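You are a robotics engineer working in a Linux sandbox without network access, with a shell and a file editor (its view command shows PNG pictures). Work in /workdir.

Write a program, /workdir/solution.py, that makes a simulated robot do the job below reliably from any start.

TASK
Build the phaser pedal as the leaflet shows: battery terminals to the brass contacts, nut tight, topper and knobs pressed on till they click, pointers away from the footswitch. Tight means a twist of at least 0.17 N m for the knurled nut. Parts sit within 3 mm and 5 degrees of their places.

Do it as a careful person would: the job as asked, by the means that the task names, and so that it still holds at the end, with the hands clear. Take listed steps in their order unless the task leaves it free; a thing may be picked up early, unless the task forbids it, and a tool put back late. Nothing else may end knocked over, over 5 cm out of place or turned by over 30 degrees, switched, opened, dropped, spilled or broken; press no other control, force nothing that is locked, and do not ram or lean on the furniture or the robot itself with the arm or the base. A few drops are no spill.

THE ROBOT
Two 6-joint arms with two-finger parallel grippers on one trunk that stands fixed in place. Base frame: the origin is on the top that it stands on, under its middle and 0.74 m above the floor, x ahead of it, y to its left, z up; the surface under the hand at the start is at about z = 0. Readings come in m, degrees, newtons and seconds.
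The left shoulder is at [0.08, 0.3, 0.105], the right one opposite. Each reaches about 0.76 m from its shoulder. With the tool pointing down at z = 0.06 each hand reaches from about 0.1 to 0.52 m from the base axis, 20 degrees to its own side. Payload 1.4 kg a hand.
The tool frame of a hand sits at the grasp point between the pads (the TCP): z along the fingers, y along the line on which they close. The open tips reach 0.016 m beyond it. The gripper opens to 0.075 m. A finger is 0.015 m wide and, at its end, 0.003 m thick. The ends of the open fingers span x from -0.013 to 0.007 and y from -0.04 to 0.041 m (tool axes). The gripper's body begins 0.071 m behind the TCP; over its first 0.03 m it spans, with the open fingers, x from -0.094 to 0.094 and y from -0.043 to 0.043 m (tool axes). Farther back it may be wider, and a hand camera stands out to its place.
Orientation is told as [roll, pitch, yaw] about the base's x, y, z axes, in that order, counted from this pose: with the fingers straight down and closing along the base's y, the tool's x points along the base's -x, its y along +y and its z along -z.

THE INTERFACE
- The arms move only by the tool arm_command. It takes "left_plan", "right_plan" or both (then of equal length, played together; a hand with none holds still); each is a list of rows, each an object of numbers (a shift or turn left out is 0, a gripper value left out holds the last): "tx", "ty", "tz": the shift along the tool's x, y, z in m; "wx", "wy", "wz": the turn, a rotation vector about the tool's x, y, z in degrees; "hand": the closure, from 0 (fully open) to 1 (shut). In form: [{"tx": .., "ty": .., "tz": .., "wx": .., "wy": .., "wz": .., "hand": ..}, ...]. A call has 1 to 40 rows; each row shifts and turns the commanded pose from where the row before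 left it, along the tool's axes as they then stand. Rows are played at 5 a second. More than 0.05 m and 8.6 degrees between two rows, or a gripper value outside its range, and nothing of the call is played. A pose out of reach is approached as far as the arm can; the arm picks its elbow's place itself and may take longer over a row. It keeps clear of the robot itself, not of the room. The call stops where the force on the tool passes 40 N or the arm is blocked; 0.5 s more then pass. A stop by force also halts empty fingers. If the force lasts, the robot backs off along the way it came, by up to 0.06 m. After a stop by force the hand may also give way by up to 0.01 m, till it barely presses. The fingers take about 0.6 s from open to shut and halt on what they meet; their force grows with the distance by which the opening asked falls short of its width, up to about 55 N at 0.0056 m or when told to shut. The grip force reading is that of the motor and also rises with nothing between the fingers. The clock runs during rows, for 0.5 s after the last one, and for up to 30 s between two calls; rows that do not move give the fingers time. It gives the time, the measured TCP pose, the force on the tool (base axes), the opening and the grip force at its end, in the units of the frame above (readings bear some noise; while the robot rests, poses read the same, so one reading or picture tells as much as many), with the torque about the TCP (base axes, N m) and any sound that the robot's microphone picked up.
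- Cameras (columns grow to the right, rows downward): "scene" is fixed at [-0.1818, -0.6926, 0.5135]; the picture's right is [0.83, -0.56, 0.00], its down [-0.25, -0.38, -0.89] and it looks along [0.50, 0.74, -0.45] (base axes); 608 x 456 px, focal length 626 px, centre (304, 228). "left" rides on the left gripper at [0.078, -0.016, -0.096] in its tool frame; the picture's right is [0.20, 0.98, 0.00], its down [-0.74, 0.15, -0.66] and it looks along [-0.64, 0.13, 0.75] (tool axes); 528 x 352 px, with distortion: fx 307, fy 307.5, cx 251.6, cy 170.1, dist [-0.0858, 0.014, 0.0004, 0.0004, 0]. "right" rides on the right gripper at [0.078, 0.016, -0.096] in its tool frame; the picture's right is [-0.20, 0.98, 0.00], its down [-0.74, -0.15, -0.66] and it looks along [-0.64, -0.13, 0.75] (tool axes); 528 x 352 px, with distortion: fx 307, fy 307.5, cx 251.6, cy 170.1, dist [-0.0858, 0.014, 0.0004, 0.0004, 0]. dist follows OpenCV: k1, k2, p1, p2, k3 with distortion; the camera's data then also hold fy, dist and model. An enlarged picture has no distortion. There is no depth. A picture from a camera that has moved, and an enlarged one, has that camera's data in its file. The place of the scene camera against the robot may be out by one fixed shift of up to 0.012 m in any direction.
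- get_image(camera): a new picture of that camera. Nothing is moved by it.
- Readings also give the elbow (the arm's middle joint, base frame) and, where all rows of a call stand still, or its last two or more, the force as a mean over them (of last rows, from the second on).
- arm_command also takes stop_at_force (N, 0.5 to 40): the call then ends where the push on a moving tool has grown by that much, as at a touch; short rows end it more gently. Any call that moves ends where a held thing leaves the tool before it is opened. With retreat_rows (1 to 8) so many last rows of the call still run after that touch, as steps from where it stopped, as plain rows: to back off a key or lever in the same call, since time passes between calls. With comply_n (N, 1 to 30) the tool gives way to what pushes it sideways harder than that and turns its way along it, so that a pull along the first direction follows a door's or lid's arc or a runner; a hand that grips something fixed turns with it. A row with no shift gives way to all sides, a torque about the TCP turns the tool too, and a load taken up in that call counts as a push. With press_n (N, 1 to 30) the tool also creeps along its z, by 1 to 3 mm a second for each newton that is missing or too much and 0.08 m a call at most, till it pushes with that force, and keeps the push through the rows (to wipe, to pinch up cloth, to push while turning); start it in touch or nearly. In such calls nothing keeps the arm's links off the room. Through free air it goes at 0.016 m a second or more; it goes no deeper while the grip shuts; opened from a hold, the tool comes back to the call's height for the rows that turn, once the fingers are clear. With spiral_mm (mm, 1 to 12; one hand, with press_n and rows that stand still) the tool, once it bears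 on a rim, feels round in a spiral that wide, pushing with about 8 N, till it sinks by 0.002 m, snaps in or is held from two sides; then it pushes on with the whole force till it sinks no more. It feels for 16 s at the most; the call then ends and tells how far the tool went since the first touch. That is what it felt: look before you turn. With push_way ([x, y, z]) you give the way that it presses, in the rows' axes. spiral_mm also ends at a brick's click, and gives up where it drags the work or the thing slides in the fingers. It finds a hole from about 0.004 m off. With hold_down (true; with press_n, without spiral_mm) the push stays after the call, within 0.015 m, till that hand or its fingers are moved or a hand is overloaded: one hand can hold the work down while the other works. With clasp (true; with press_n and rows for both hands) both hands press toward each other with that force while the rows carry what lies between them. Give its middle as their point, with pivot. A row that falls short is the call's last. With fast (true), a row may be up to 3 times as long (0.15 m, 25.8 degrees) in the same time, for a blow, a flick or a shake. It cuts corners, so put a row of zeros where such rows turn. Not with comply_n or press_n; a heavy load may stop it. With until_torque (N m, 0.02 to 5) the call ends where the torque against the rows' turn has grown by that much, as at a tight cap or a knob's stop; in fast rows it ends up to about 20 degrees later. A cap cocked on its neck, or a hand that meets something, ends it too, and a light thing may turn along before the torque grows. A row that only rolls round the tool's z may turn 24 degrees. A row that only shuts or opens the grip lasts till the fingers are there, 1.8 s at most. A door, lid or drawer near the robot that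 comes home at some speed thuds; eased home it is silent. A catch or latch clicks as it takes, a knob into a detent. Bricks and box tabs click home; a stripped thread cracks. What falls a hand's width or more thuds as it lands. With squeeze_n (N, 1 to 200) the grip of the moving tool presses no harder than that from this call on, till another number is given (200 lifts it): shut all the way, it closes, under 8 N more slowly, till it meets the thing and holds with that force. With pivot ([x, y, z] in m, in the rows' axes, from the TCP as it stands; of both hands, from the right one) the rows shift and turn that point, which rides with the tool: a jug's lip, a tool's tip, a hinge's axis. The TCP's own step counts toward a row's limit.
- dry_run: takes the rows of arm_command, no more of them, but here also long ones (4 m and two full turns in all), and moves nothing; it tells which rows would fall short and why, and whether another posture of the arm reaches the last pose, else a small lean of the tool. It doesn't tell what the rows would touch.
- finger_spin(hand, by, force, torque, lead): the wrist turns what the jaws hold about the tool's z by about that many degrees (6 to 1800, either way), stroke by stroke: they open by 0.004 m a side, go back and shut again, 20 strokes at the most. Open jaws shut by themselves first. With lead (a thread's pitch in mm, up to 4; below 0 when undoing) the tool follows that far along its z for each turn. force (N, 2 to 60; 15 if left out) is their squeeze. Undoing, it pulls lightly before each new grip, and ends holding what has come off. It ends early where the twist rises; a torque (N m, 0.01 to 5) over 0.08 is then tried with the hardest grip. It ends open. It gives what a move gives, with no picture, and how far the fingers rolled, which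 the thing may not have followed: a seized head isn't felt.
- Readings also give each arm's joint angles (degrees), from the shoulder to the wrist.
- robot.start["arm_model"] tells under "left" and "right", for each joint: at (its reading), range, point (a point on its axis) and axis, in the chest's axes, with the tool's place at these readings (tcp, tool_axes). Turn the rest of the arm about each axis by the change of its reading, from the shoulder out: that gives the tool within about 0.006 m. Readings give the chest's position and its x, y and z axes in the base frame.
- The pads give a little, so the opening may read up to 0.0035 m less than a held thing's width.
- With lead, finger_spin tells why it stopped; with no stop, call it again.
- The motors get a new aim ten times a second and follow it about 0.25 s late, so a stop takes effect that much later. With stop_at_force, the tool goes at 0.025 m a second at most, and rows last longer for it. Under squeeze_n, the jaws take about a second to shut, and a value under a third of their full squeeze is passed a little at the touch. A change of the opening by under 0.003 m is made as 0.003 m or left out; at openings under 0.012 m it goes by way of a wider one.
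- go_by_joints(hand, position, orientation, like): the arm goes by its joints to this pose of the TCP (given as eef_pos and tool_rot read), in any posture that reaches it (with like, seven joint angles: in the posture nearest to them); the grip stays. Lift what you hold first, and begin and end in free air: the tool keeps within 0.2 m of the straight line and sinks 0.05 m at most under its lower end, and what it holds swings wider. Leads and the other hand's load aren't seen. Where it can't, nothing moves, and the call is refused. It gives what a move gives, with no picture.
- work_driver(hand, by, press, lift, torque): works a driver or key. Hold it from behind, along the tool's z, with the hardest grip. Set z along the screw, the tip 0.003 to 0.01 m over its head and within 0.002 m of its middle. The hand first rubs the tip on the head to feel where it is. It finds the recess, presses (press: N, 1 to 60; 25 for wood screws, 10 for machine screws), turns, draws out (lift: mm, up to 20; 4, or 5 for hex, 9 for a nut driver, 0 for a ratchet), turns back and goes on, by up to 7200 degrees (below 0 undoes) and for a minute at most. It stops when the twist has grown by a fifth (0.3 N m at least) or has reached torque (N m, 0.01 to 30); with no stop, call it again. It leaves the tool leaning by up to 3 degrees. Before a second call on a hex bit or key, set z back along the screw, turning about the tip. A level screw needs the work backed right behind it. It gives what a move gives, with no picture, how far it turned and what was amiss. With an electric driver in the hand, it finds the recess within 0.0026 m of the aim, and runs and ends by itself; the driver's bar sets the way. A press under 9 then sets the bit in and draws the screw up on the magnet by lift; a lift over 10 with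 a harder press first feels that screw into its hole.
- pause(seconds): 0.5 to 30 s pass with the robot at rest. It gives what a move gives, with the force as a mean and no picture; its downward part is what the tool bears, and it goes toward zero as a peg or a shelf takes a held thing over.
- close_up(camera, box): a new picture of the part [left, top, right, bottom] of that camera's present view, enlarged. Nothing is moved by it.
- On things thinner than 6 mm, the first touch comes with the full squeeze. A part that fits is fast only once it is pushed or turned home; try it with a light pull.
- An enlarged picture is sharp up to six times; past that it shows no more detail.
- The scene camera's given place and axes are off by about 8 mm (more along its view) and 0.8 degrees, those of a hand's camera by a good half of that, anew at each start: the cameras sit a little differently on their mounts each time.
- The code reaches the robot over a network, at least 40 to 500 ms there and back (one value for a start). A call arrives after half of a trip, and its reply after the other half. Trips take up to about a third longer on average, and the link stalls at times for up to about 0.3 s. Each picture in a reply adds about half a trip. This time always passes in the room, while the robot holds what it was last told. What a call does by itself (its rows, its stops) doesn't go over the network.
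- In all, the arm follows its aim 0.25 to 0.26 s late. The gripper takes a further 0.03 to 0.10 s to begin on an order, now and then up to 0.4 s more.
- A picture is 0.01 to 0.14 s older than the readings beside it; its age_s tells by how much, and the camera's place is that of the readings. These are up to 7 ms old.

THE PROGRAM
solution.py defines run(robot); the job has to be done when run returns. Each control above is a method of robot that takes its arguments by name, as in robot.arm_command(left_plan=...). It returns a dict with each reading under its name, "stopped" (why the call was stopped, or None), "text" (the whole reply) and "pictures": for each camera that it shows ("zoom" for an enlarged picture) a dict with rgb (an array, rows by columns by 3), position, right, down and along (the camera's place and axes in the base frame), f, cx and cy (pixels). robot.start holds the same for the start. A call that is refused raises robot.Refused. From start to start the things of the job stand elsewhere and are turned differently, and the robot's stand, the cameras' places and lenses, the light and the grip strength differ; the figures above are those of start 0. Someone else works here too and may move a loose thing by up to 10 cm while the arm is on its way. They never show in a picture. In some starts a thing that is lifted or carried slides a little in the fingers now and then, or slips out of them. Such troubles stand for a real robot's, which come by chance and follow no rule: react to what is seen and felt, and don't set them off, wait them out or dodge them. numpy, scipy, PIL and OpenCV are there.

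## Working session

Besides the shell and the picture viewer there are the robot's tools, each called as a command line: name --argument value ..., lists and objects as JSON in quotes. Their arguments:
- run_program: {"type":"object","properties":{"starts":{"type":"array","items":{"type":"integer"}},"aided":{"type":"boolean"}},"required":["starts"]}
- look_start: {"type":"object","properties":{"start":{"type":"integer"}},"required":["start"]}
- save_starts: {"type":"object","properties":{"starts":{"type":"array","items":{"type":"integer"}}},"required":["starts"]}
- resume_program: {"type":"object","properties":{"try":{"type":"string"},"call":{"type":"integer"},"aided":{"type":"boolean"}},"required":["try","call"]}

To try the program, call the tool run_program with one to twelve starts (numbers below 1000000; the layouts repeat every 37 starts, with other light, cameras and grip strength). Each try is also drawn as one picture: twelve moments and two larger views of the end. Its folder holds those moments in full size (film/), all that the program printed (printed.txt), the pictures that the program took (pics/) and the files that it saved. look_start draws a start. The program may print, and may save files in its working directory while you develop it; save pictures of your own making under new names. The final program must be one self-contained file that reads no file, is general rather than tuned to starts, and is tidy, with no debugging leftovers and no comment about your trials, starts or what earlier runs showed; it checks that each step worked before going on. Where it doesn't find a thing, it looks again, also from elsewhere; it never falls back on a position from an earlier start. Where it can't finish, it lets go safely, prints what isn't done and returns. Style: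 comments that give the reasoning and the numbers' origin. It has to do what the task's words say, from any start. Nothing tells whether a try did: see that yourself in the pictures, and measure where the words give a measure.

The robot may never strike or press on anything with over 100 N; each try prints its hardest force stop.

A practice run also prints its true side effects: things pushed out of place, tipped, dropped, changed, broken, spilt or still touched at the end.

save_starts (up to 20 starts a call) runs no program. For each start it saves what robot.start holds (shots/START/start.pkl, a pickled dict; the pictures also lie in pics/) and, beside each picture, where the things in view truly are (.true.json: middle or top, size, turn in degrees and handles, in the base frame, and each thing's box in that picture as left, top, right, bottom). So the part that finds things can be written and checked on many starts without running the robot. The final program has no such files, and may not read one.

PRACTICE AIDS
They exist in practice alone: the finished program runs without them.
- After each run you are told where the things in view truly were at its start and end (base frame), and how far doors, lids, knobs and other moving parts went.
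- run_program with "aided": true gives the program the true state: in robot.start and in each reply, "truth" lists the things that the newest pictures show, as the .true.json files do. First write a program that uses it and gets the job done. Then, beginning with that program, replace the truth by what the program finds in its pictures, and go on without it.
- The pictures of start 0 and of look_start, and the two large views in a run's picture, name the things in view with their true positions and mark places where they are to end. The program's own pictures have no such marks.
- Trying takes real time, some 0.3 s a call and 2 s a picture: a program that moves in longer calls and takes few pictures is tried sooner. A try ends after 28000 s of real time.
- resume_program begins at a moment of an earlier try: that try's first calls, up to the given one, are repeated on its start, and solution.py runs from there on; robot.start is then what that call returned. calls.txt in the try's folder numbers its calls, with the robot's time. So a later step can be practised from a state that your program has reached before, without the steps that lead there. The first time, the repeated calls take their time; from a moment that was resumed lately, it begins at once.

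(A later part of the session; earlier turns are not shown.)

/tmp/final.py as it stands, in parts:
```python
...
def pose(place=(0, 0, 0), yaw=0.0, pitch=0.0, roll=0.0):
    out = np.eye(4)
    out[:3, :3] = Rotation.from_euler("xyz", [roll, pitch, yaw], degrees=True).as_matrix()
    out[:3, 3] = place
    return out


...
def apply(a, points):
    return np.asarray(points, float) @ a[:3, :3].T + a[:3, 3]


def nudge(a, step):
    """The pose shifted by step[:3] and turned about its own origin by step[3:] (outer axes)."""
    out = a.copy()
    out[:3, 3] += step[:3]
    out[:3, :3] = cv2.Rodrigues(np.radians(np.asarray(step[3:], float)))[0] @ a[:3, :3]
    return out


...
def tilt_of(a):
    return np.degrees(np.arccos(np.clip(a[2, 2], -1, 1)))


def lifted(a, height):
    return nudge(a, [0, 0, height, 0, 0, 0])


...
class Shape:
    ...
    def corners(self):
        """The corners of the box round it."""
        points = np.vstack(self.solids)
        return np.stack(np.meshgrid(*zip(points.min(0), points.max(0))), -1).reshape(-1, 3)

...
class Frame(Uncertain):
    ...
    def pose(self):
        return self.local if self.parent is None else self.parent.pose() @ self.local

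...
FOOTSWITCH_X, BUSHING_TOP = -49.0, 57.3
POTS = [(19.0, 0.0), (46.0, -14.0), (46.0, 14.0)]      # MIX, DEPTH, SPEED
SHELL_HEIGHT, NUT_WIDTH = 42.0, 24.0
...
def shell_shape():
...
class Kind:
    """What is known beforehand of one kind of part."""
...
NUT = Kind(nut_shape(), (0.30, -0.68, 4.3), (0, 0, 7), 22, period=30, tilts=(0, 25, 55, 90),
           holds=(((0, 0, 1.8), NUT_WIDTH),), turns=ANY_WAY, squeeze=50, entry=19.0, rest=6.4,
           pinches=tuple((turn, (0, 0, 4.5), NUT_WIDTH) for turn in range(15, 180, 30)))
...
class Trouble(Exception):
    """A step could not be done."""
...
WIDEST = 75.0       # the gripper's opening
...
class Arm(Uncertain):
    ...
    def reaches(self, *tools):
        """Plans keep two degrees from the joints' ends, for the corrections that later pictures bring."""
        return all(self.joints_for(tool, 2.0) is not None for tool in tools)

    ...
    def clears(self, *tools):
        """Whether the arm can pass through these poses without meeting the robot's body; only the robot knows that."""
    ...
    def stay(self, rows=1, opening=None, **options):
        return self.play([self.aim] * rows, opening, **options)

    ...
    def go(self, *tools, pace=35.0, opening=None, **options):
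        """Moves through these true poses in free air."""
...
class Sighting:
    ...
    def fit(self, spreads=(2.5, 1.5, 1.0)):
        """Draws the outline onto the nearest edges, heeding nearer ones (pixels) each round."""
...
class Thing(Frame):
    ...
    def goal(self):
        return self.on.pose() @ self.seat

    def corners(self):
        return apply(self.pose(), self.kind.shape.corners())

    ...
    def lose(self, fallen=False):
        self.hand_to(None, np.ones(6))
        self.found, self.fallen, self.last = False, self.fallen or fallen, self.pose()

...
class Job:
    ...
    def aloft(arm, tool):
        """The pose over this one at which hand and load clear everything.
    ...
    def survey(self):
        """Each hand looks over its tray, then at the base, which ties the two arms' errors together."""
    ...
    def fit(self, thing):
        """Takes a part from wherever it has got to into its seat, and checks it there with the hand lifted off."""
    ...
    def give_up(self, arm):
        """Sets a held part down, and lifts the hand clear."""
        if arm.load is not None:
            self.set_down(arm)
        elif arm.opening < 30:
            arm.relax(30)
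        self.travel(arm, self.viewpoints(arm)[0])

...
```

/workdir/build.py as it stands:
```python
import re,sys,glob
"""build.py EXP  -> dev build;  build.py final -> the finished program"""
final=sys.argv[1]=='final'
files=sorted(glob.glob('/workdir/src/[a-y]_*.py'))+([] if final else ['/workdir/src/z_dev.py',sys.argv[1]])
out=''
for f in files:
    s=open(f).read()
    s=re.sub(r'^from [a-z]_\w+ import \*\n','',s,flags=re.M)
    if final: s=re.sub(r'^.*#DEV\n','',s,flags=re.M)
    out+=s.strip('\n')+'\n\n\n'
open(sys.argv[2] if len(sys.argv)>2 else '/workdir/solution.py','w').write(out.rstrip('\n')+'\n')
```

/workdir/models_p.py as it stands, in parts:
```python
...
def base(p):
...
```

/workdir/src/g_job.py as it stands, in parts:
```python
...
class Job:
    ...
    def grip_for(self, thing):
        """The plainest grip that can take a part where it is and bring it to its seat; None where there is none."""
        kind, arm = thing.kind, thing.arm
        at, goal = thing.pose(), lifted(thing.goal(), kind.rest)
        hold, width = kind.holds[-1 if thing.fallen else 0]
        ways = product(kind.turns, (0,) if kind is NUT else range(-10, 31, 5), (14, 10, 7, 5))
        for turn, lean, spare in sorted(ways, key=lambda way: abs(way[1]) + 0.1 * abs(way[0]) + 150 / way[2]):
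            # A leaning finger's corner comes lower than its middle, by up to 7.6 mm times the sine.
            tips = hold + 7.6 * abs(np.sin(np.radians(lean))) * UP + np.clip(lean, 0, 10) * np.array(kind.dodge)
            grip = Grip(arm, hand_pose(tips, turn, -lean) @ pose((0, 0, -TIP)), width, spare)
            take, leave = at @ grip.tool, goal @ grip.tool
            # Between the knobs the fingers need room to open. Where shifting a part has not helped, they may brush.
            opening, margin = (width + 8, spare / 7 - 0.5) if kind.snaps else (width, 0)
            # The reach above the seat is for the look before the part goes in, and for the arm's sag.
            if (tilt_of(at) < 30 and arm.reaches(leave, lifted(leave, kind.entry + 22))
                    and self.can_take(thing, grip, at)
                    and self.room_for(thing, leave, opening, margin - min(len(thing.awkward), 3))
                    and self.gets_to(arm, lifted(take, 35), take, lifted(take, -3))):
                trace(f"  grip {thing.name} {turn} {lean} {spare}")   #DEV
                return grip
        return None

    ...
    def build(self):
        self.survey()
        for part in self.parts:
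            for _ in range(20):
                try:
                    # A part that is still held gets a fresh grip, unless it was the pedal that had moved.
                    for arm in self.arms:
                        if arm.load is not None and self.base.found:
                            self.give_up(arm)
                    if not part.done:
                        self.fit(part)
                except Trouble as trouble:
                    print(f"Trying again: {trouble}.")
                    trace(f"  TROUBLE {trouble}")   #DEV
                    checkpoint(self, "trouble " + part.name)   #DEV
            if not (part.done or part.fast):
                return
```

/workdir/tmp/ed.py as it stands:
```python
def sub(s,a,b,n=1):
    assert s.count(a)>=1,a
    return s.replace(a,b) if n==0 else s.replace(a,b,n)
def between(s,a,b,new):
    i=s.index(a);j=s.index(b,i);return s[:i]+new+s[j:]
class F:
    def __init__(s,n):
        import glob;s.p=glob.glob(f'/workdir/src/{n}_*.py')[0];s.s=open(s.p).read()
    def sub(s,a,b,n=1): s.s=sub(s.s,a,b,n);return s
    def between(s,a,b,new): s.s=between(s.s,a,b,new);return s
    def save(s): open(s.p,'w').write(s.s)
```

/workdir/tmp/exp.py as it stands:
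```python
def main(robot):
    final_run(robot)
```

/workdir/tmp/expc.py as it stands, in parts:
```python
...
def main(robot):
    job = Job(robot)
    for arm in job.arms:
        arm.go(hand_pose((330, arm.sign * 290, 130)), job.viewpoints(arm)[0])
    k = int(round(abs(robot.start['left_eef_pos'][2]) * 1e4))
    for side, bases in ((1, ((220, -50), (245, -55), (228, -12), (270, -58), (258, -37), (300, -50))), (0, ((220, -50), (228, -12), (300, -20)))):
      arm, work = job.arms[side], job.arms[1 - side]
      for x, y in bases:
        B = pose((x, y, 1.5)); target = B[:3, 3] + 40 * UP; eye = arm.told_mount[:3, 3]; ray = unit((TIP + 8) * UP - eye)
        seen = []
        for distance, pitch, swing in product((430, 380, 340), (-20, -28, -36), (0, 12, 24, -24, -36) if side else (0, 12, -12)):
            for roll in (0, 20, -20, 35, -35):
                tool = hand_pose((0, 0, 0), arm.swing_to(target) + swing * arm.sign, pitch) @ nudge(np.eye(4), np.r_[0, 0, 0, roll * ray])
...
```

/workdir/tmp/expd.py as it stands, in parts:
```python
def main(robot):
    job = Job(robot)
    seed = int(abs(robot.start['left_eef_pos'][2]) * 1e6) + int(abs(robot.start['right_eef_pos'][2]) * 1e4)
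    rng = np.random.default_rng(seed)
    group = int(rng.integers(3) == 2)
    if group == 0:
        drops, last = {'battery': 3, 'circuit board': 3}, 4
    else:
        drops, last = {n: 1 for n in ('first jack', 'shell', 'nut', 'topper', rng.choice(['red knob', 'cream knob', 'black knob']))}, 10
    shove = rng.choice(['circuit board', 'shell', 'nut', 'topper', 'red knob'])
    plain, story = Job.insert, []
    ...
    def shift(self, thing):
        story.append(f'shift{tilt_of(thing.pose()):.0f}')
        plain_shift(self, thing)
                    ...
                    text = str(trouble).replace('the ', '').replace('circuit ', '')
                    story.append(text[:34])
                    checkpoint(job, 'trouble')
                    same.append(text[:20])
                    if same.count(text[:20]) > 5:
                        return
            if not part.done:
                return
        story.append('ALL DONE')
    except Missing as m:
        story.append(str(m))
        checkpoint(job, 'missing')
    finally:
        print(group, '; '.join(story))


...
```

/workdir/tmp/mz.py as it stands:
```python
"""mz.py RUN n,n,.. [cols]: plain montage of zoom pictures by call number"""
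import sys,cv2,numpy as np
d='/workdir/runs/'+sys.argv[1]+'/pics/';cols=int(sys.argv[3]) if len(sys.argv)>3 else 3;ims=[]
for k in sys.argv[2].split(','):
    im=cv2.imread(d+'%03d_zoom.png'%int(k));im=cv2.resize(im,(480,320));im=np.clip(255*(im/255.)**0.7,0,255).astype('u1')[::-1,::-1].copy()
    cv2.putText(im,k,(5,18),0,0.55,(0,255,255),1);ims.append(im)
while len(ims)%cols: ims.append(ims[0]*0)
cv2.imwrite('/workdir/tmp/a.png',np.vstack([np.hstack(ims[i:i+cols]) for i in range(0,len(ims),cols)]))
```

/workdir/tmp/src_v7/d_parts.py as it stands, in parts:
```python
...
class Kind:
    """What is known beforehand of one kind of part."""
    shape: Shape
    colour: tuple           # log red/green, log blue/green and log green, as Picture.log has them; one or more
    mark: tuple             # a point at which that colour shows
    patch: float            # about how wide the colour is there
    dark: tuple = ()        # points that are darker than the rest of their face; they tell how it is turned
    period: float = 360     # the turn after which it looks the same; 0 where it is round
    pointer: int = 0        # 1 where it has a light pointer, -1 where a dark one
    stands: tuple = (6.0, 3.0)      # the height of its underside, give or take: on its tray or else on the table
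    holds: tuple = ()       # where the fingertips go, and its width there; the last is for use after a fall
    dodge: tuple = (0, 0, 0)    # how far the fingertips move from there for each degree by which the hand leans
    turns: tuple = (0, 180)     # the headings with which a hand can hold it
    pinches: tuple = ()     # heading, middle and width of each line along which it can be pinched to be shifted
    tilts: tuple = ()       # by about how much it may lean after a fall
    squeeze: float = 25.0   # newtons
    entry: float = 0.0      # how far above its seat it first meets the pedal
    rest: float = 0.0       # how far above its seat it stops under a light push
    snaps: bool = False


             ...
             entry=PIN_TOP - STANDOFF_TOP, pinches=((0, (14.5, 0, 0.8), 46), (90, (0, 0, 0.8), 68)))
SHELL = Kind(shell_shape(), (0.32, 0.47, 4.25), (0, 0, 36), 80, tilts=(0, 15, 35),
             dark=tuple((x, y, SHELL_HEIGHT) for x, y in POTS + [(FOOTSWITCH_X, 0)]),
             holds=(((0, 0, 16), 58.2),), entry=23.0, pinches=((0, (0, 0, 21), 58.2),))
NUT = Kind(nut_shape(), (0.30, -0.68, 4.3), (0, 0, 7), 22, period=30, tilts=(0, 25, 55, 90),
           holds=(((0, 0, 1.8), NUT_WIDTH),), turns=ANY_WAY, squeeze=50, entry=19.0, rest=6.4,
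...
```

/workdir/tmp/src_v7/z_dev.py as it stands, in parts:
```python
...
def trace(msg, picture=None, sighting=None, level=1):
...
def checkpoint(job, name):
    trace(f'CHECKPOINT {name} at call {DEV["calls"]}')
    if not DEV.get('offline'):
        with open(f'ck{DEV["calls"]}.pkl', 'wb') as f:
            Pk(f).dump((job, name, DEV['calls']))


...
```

View /workdir/tmp/a.png

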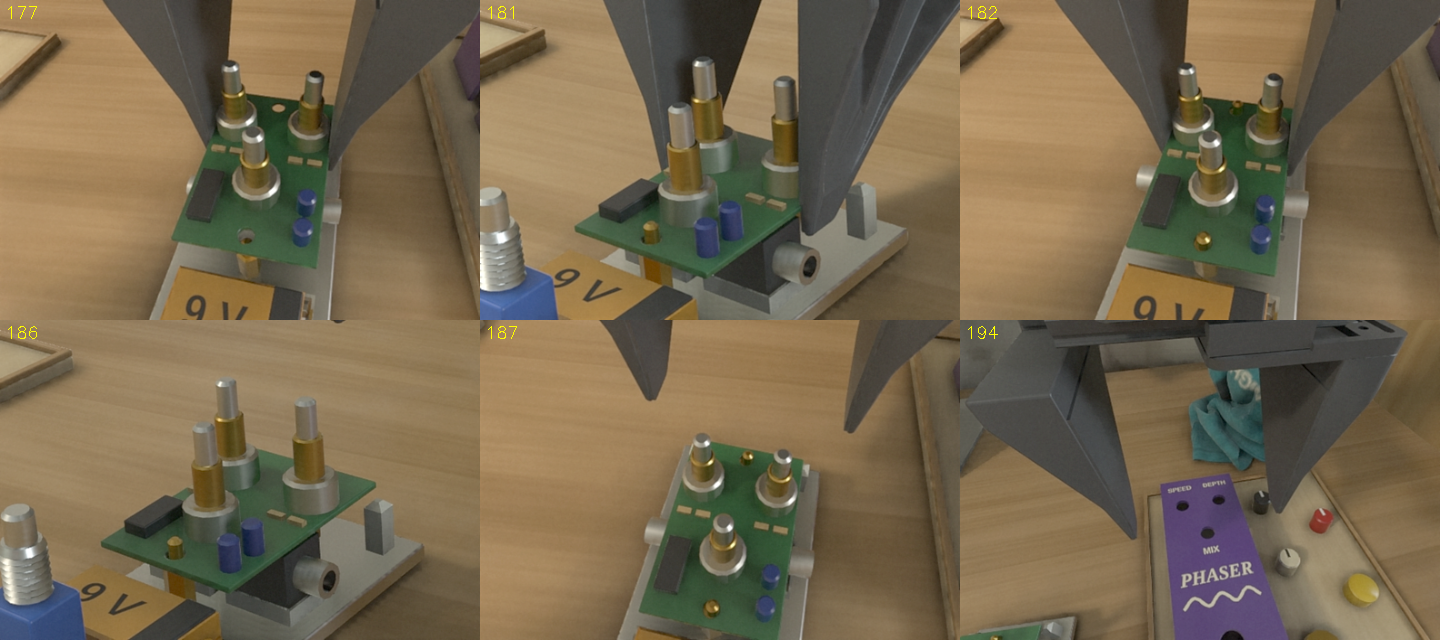

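```bash
cd /workdir && for d in 030_start43 030_start44 030_start52 033_start40 033_start43 033_start44 033_start46 033_start47 033_start51 033_start53 038_start157 038_start165; do f=runs/$d/trace.txt; [ -f $f ] || f=runs/$d/printed.txt; p=$(grep -m1 -o "the [a-z ]* slipped" $f | sed 's/the //; s/ slipped//'); echo "== $d $p: home $(grep -m1 "found $p" $f | sed 's/.* at //')"; grep -B60 -m1 "slipped" $f | grep "held\|watch\|lowered" | tail -1 | cut -c1-110; grep -A400 -m1 "slipped" $f | grep -m1 "slipped" | cut -c1-12; grep -A400 -m1 "slipped" $f | grep -m1 "found.*$p" | cut -c1-110; done; python3 tmp/mz.py 042_start26 204,206,219,220,237,238; ls runs/042_start24/pics | grep png | sed -n 85,110p | tr '\n' ' '
```

```text
== 030_start43 battery: home [342.67 190.91   5.29] 3.2
102 144.7       arm_command  F[ 7.4 -2.4  3. ] M[0.07 0.12 0.09] w21.6 stopped in row 6 (left hand): the held 
102 144.7 TR
105 144.7    found battery l64 0.62/0.79 at [341.1  186.58   6.  ] 11.6
== 030_start44 shell: home [ 297.63 -195.54    5.75] -5.0
175 206.1       arm_command  F[ 0.2 -0.3  1.2] M[-0.03  0.09 -0.01] w29.7 stopped in row 5 (right hand): the h
175 206.1 TR
184 217.3    found shell r110 0.53/0.81 at [ 295.35 -197.16    5.66] -4.9
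== 030_start52 battery: home [353.68 222.52   6.34] -3.8
106 121.5       arm_command  F[-6.2  6.1 -2. ] M[-0.08 -0.01  0.11] w17.6 stopped in row 7 (left hand): the he
106 121.5 TR
148 182.0    found battery r86 0.57/0.75 at [230.96 -18.48   8.7 ] -0.1
== 033_start40 shell: home [ 298.1  -164.02    4.97] 0.2
176 214.6       arm_command  F[1.1 1.6 0.1] M[-0.1   0.03 -0.03] w38.9 stopped in row 6 (right hand): the held
176 214.6   
183 219.8    found fallen shell r95 0.50/0.83 at [ 290.65 -160.44    5.13] t1 y-1.3
== 033_start43 battery: home [342.69 190.68   5.34] 3.2
 97 139.1       arm_command  F[ 2.7 -0.4  1.5] M[0.03 0.04 0.01] w0.0 stopped in row 6 (left hand): the held t
 97 139.1   
== 033_start44 battery: home [344.07 169.99   5.23] -7.3
243 267.1       arm_command  F[ 0.   0.7 -0.4] M[-0.02 -0.03  0.  ] w0.0 stopped in row 5 (left hand): the hel
243 267.1   
250 272.8    found fallen battery l137 0.51/0.82 at [273.48 222.87   7.49] t1 y20.3
== 033_start46 circuit board: home [277.31 158.1   15.58] 8.7
156 221.2       arm_command  F[ 2.5 -1.5  0.5] M[ 0.04  0.06 -0.05] w20.8 stopped in row 5 (left hand): the he
156 221.2   
163 227.6    found fallen circuit board l92 0.33/0.80 at [273.45 148.85  13.92] t0 y5.4
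== 033_start47 circuit board: home [245.35 155.79  13.89] -10.6
143 148.4       arm_command  F[-1.  -0.6 -0.5] M[ 0.01 -0.03  0.01] w4.2 stopped in row 6 (left hand): the hel
143 148.4   
== 033_start51 shell: home [ 257.19 -156.86    5.99] -0.5
162 252.3       arm_command  F[1.8 0.4 1.1] M[-0.11  0.03  0.09] w29.9 stopped in row 5 (right hand): the held
162 252.3   
169 259.2    found fallen shell r94 0.46/0.85 at [ 259.94 -156.81    5.49] t0 y-0.1
== 033_start53 shell: home [ 293.06 -154.45    5.96] -4.4
169 211.3       arm_command  F[3.6 1.5 1.4] M[0.01 0.06 0.05] w33.9 stopped in row 5 (right hand): the held th
169 211.3   
177 216.6    found fallen shell r99 0.42/0.69 at [ 263.88 -153.88   11.53] t6 y175.9
== 038_start157 battery: home [363.32 205.43   5.64] 8.9
116 137.8       arm_command  F[ 0.2 -0.1 -0.1] M[0.02 0.02 0.02] w0.0 stopped in row 13 (left hand): the held 
116 137.8   
124 148.1    found fallen battery l69 0.39/0.80 at [292.86   2.01  -1.15] t2 y-11.3
== 038_start165 battery: home [358.06 204.96   4.84] 6.7
118 186.8       arm_command  F[-4.   2.  -2.4] M[-0.07 -0.06  0.05] w0.0 stopped in row 6 (left hand): the hel
118 186.8   
129 206.2    found fallen battery l71 0.31/0.82 at [391.89 237.15  25.34] t174 y117.7
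173_zoom.png 174_zoom.png 176_zoom.png 177_zoom.png 179_zoom.png 180_zoom.png 182_zoom.png 183_zoom.png 187_zoom.png 188_zoom.png 192_zoom.png 193_zoom.png 194_zoom.png 195_zoom.png 203_zoom.png 206_zoom.png 210_zoom.png 211_zoom.png 217_zoom.png 218_zoom.png 220_zoom.png 223_zoom.png 225_zoom.png 238_zoom.png 239_zoom.png 246_zoom.png 
```

View /workdir/tmp/a.png

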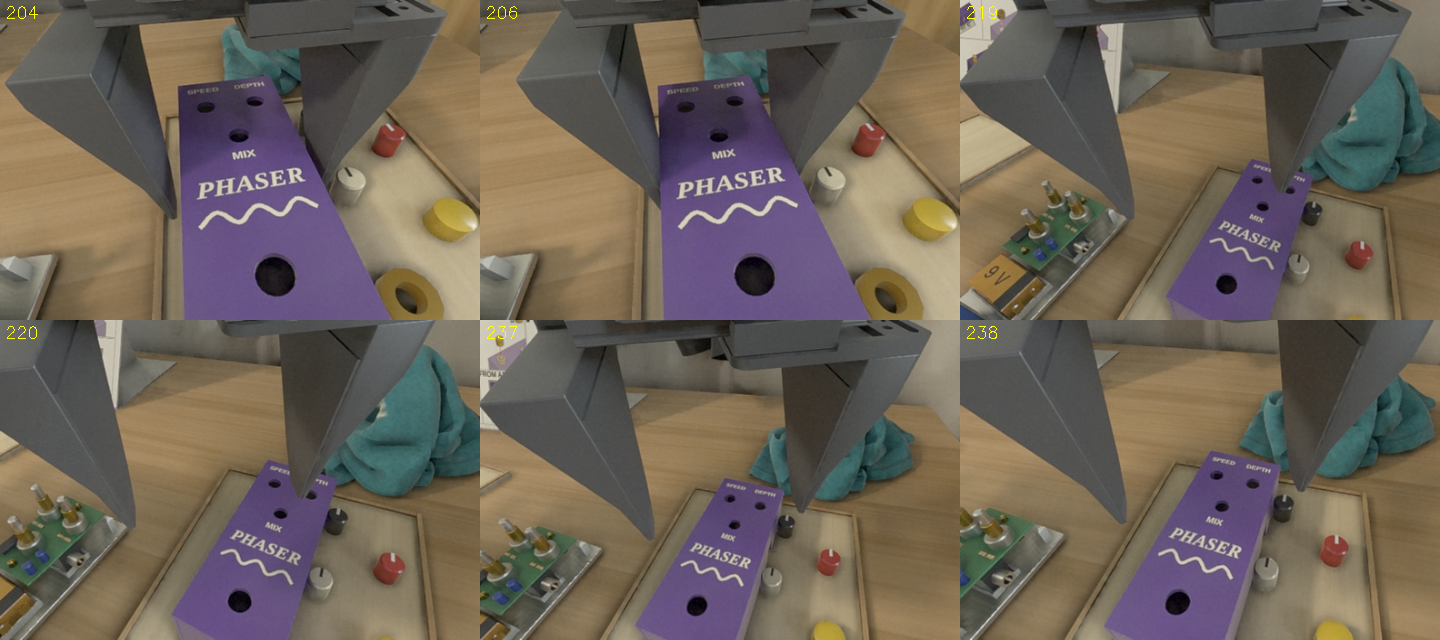

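```bash
cd /workdir/tmp && python3 - <<'E'
from ed import *
f=F('d')
f.sub('''    holds: tuple = ()       # where the fingertips go, and its width there; the last is for use after a fall
''','''    holds: tuple = ()       # where the fingertips may go, and its width there; the best first
''')
f.sub('''SHELL = Kind(shell_shape(), (0.32, 0.47, 4.25), (0, 0, 36), 80, tilts=(0, 15, 35),
             dark=tuple((x, y, SHELL_HEIGHT) for x, y in POTS + [(FOOTSWITCH_X, 0)]),
             holds=(((0, 0, 16), 58.2),), entry=23.0, pinches=((0, (0, 0, 21), 58.2),))
''','''# Where small parts stand close by the shell, it is held high enough for the fingertips to stay above them.
SHELL = Kind(shell_shape(), (0.32, 0.47, 4.25), (0, 0, 36), 80, tilts=(0, 15, 35), entry=23.0,
             dark=tuple((x, y, SHELL_HEIGHT) for x, y in POTS + [(FOOTSWITCH_X, 0)]),
             holds=tuple(((x, 0, z), 58.2) for x, z in ((0, 16), (0, 26), (-25, 26), (25, 26))),
             pinches=tuple((0, (x, 0, 31), 58.2) for x in (0, -25, 25)))
''')
f.save()
f=F('g')
f.sub('''        hold, width = kind.holds[-1 if thing.fallen else 0]
        ways = product(kind.turns, (0,) if kind is NUT else range(-10, 31, 5), (14, 10, 7, 5))
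        for turn, lean, spare in sorted(ways, key=lambda way: abs(way[1]) + 0.1 * abs(way[0]) + 150 / way[2]):
''','''        # Fingertips that reach below a part need the room that only the rails of its tray give.
        holds = [(hold, width) for hold, width in kind.holds if hold[2] > 0 or not thing.fallen]
        ways = product(kind.turns, (0,) if kind is NUT else range(-10, 31, 5), (14, 10, 7, 5), range(len(holds)))
        for turn, lean, spare, rank in sorted(ways, key=lambda way: (0.1, 1, 150, 6) @ np.abs(way) ** (1., 1, -1, 1)):
            hold, width = holds[rank]
''')
f.save()
E
sed -n '/def grip_for/,/return None/p' ../src/g_job.py
```

```text
    def grip_for(self, thing):
        """The plainest grip that can take a part where it is and bring it to its seat; None where there is none."""
        kind, arm = thing.kind, thing.arm
        at, goal = thing.pose(), lifted(thing.goal(), kind.rest)
        # Fingertips that reach below a part need the room that only the rails of its tray give.
        holds = [(hold, width) for hold, width in kind.holds if hold[2] > 0 or not thing.fallen]
        ways = product(kind.turns, (0,) if kind is NUT else range(-10, 31, 5), (14, 10, 7, 5), range(len(holds)))
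        for turn, lean, spare, rank in sorted(ways, key=lambda way: (0.1, 1, 150, 6) @ np.abs(way) ** (1., 1, -1, 1)):
            hold, width = holds[rank]
            # A leaning finger's corner comes lower than its middle, by up to 7.6 mm times the sine.
            tips = hold + 7.6 * abs(np.sin(np.radians(lean))) * UP + np.clip(lean, 0, 10) * np.array(kind.dodge)
            grip = Grip(arm, hand_pose(tips, turn, -lean) @ pose((0, 0, -TIP)), width, spare)
            take, leave = at @ grip.tool, goal @ grip.tool
            # Between the knobs the fingers need room to open. Where shifting a part has not helped, they may brush.
            opening, margin = (width + 8, spare / 7 - 0.5) if kind.snaps else (width, 0)
            # The reach above the seat is for the look before the part goes in, and for the arm's sag.
            if (tilt_of(at) < 30 and arm.reaches(leave, lifted(leave, kind.entry + 22))
                    and self.can_take(thing, grip, at)
                    and self.room_for(thing, leave, opening, margin - min(len(thing.awkward), 3))
                    and self.gets_to(arm, lifted(take, 35), take, lifted(take, -3))):
                trace(f"  grip {thing.name} {turn} {lean} {spare}")   #DEV
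                return grip
        return None
```

```bash
cd /workdir/tmp && python3 - <<'E'
from ed import *
f=F('g')
f.between('''        ways = product(kind.turns, (0,) if kind is NUT''','''            hold, width = holds[rank]''','''        ways = product(range(len(holds)), kind.turns, (0,) if kind is NUT else range(-10, 31, 5), (14, 10, 7, 5))
        ways = sorted(ways, key=lambda way: 10 * way[0] + 0.1 * abs(way[1]) + abs(way[2]) + 150 / way[3])
        for rank, turn, lean, spare in ways:
''')
f.sub('''trace(f"  grip {thing.name} {turn} {lean} {spare}")''','''trace(f"  grip {thing.name} {turn} {lean} {spare} hold {rank}")''')
f.save()
E
cat > expd2.py <<'E'
def main(robot):
    seed = int(abs(robot.start['left_eef_pos'][2]) * 1e6) + int(abs(robot.start['right_eef_pos'][2]) * 1e4)
    rng = np.random.default_rng(seed)
    drops = {'battery': 1, 'circuit board': 1, 'shell': 2}
    plain, story = Job.insert, []

    def insert(self, thing):
        arm = thing.arm
        if drops.get(thing.name, 0) <= 0:
            return plain(self, thing)
        drops[thing.name] -= 1
        top = self.aloft(arm, arm.pose())
        for _ in range(50):
            if thing.kind is SHELL and drops[thing.name]:
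                off = np.r_[rng.normal(0, 15), -rng.uniform(10, 45)]
            elif rng.random() < 0.3:
                off = (thing.goal()[:2, 3] - thing.pose()[:2, 3]) * rng.uniform(0.2, 1.0)
            else:
                off = rng.normal(0, 15, 2)
            tool = nudge(top, np.r_[off, 0, rng.normal(0, 6, 3)])
            tool = lifted(tool, max(0, 80 - apply(tool @ thing.local, thing.kind.shape.corners())[:, 2].min()))
            then = nudge(tool, np.r_[rng.normal(0, 10, 2), 8, 0, 0, 0])
            if arm.reaches(tool, then) and arm.clears(top, tool, then):
                break
        arm.go(top, tool)
        arm.load = None
        thing.lose(fallen=True)
        arm.go(then, opening=WIDEST, pace=15)
        arm.stay(3)
        raise Trouble(f'DROP {thing.name} {off.round()}')
    Job.insert = insert
    plain_shift = Job.shift

    def shift(self, thing):
        story.append(f'shift{tilt_of(thing.pose()):.0f}')
        plain_shift(self, thing)
    Job.shift = shift
    job = Job(robot)
    try:
        job.survey()
        for part in job.parts:
            same = []
            for _ in range(20):
                try:
                    for arm in job.arms:
                        if arm.load is not None and job.base.found:
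                            job.give_up(arm)
                    if not part.done:
                        job.fit(part)
                except Trouble as trouble:
                    trace(f"  TROUBLE {trouble}")
                    text = str(trouble).replace('the ', '').replace('circuit ', '')
                    story.append(text[:34])
                    checkpoint(job, 'trouble')
                    same.append(text[:20])
                    if same.count(text[:20]) > 5:
                        return
            if not part.done:
                return
        story.append('ALL DONE')
    except Missing as m:
        story.append(str(m))
        checkpoint(job, 'missing')
    finally:
        print('; '.join(story))
E
cd .. && python3 build.py tmp/exp.py && timeout 500 python3 tmp/mock2.py 0 2>&1 | cut -c1-200
```

```text
0 472 162 first -90/0/14 | secon 90/0/14 | batte -90/0/14 | circu 0/0/14 | shell 0/0/14 | nut 0/0/14 | toppe 0/0/14 | black 0/0/14 | red k 0/0/14 | cream 0/0/14
1 409 134 first -90/0/14 | secon 90/0/14 | batte -90/0/14 | circu 0/0/14 | shell 0/0/14 | nut 0/0/14 | toppe 0/0/14 | black 0/0/14
2 464 162 first -90/0/14 | secon 90/0/14 | batte -90/0/14 | circu 0/0/14 | shell 0/0/14 | nut 0/0/14 | toppe 0/0/14 | black 0/0/14 | red k 0/0/14 | cream 0/0/14
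3 409 134 first -90/0/14 | secon 90/0/14 | batte -90/0/14 | circu 0/0/14 | shell 0/0/14 | nut 0/0/14 | toppe 0/0/14 | black 0/0/14
4 469 162 first -90/0/14 | secon 90/0/14 | batte -90/0/14 | circu 0/0/14 | shell 0/0/14 | nut 0/0/14 | toppe 0/0/14 | black 0/0/14 | red k 0/0/14 | cream 0/0/14
5 466 162 first -90/0/14 | secon 90/0/14 | batte -90/0/14 | circu 0/0/14 | shell 0/0/14 | nut 0/0/14 | toppe 0/0/14 | black 0/0/14 | red k 0/0/14 | cream 0/0/14
6 471 162 first -90/0/14 | secon 90/0/14 | batte -90/0/14 | circu 0/0/14 | shell 0/0/14 | nut 0/0/14 | toppe 0/0/14 | black 0/0/14 | red k 0/0/14 | cream 0/0/14
7 464 162 first -90/-5/14 | secon 90/0/14 | batte -90/-5/14 | circu 0/0/14 | shell 0/0/14 | nut 0/0/14 | toppe 0/0/14 | black 0/0/14 | red k 0/0/14 | cream 0/0/14
8 466 162 first -90/0/14 | secon 90/0/14 | batte -90/0/14 | circu 0/-5/14 | shell 0/0/14 | nut 0/0/14 | toppe 0/0/14 | black 0/0/14 | red k 0/0/14 | cream 0/0/14
9 473 162 first -90/0/14 | secon 90/0/14 | batte -90/0/14 | circu 0/0/14 | shell 0/0/14 | nut 0/0/14 | toppe 0/0/14 | black 0/0/14 | red k 0/0/14 | cream 0/0/14
10 468 162 first -90/-5/14 | secon 90/0/14 | batte -90/0/14 | circu 0/-5/14 | shell 0/0/14 | nut 0/0/14 | toppe 0/0/14 | black 0/0/14 | red k 0/0/14 | cream 0/0/14
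11 408 134 first -90/0/14 | secon 90/0/14 | batte -90/0/14 | circu 0/0/14 | shell 0/0/14 | nut 0/0/14 | black 0/0/14 | red k 0/0/14
12 471 162 first -90/0/14 | secon 90/0/14 | batte -90/0/14 | circu 0/0/14 | shell 0/0/14 | nut 0/0/14 | toppe 0/0/14 | black 0/0/14 | red k 0/0/14 | cream 0/0/14
13 345 106 first -90/0/14 | secon 90/0/14 | batte -90/0/14 | circu 0/0/14 | shell 0/0/14 | nut 0/0/14
14 470 162 first -90/0/14 | secon 90/0/14 | batte -90/0/14 | circu 0/0/14 | shell 0/0/14 | nut 0/0/14 | toppe 0/0/14 | black 0/0/14 | red k 0/0/14 | cream 0/0/14
15 471 162 first -90/0/14 | secon 90/0/14 | batte -90/0/14 | circu 0/0/14 | shell 0/0/14 | nut 0/0/14 | toppe 0/0/14 | black 0/0/14 | red k 0/0/14 | cream 0/0/14
16 406 134 first -90/0/14 | secon 90/0/14 | batte -90/0/14 | circu 0/0/14 | shell 0/0/14 | nut 0/0/14 | toppe 0/0/14 | black 0/0/14
17 468 162 first -90/0/14 | secon 90/0/14 | batte -90/0/14 | circu 0/-5/14 | shell 0/0/14 | nut 0/0/14 | toppe 0/0/14 | black 0/0/14 | red k 0/0/14 | cream 0/0/14
18 348 106 first -90/0/14 | secon 90/0/14 | batte -90/0/14 | circu 0/0/14 | shell 0/0/14 | nut 0/0/14
19 467 162 first -90/0/14 | secon 90/0/14 | batte -90/0/14 | circu 0/0/14 | shell 0/0/14 | nut 0/0/14 | toppe 0/0/14 | black 0/0/14 | red k 0/0/14 | cream 0/0/14
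```

```bash
cd /workdir && python3 build.py tmp/expd2.py
```

```text
(no output)
```

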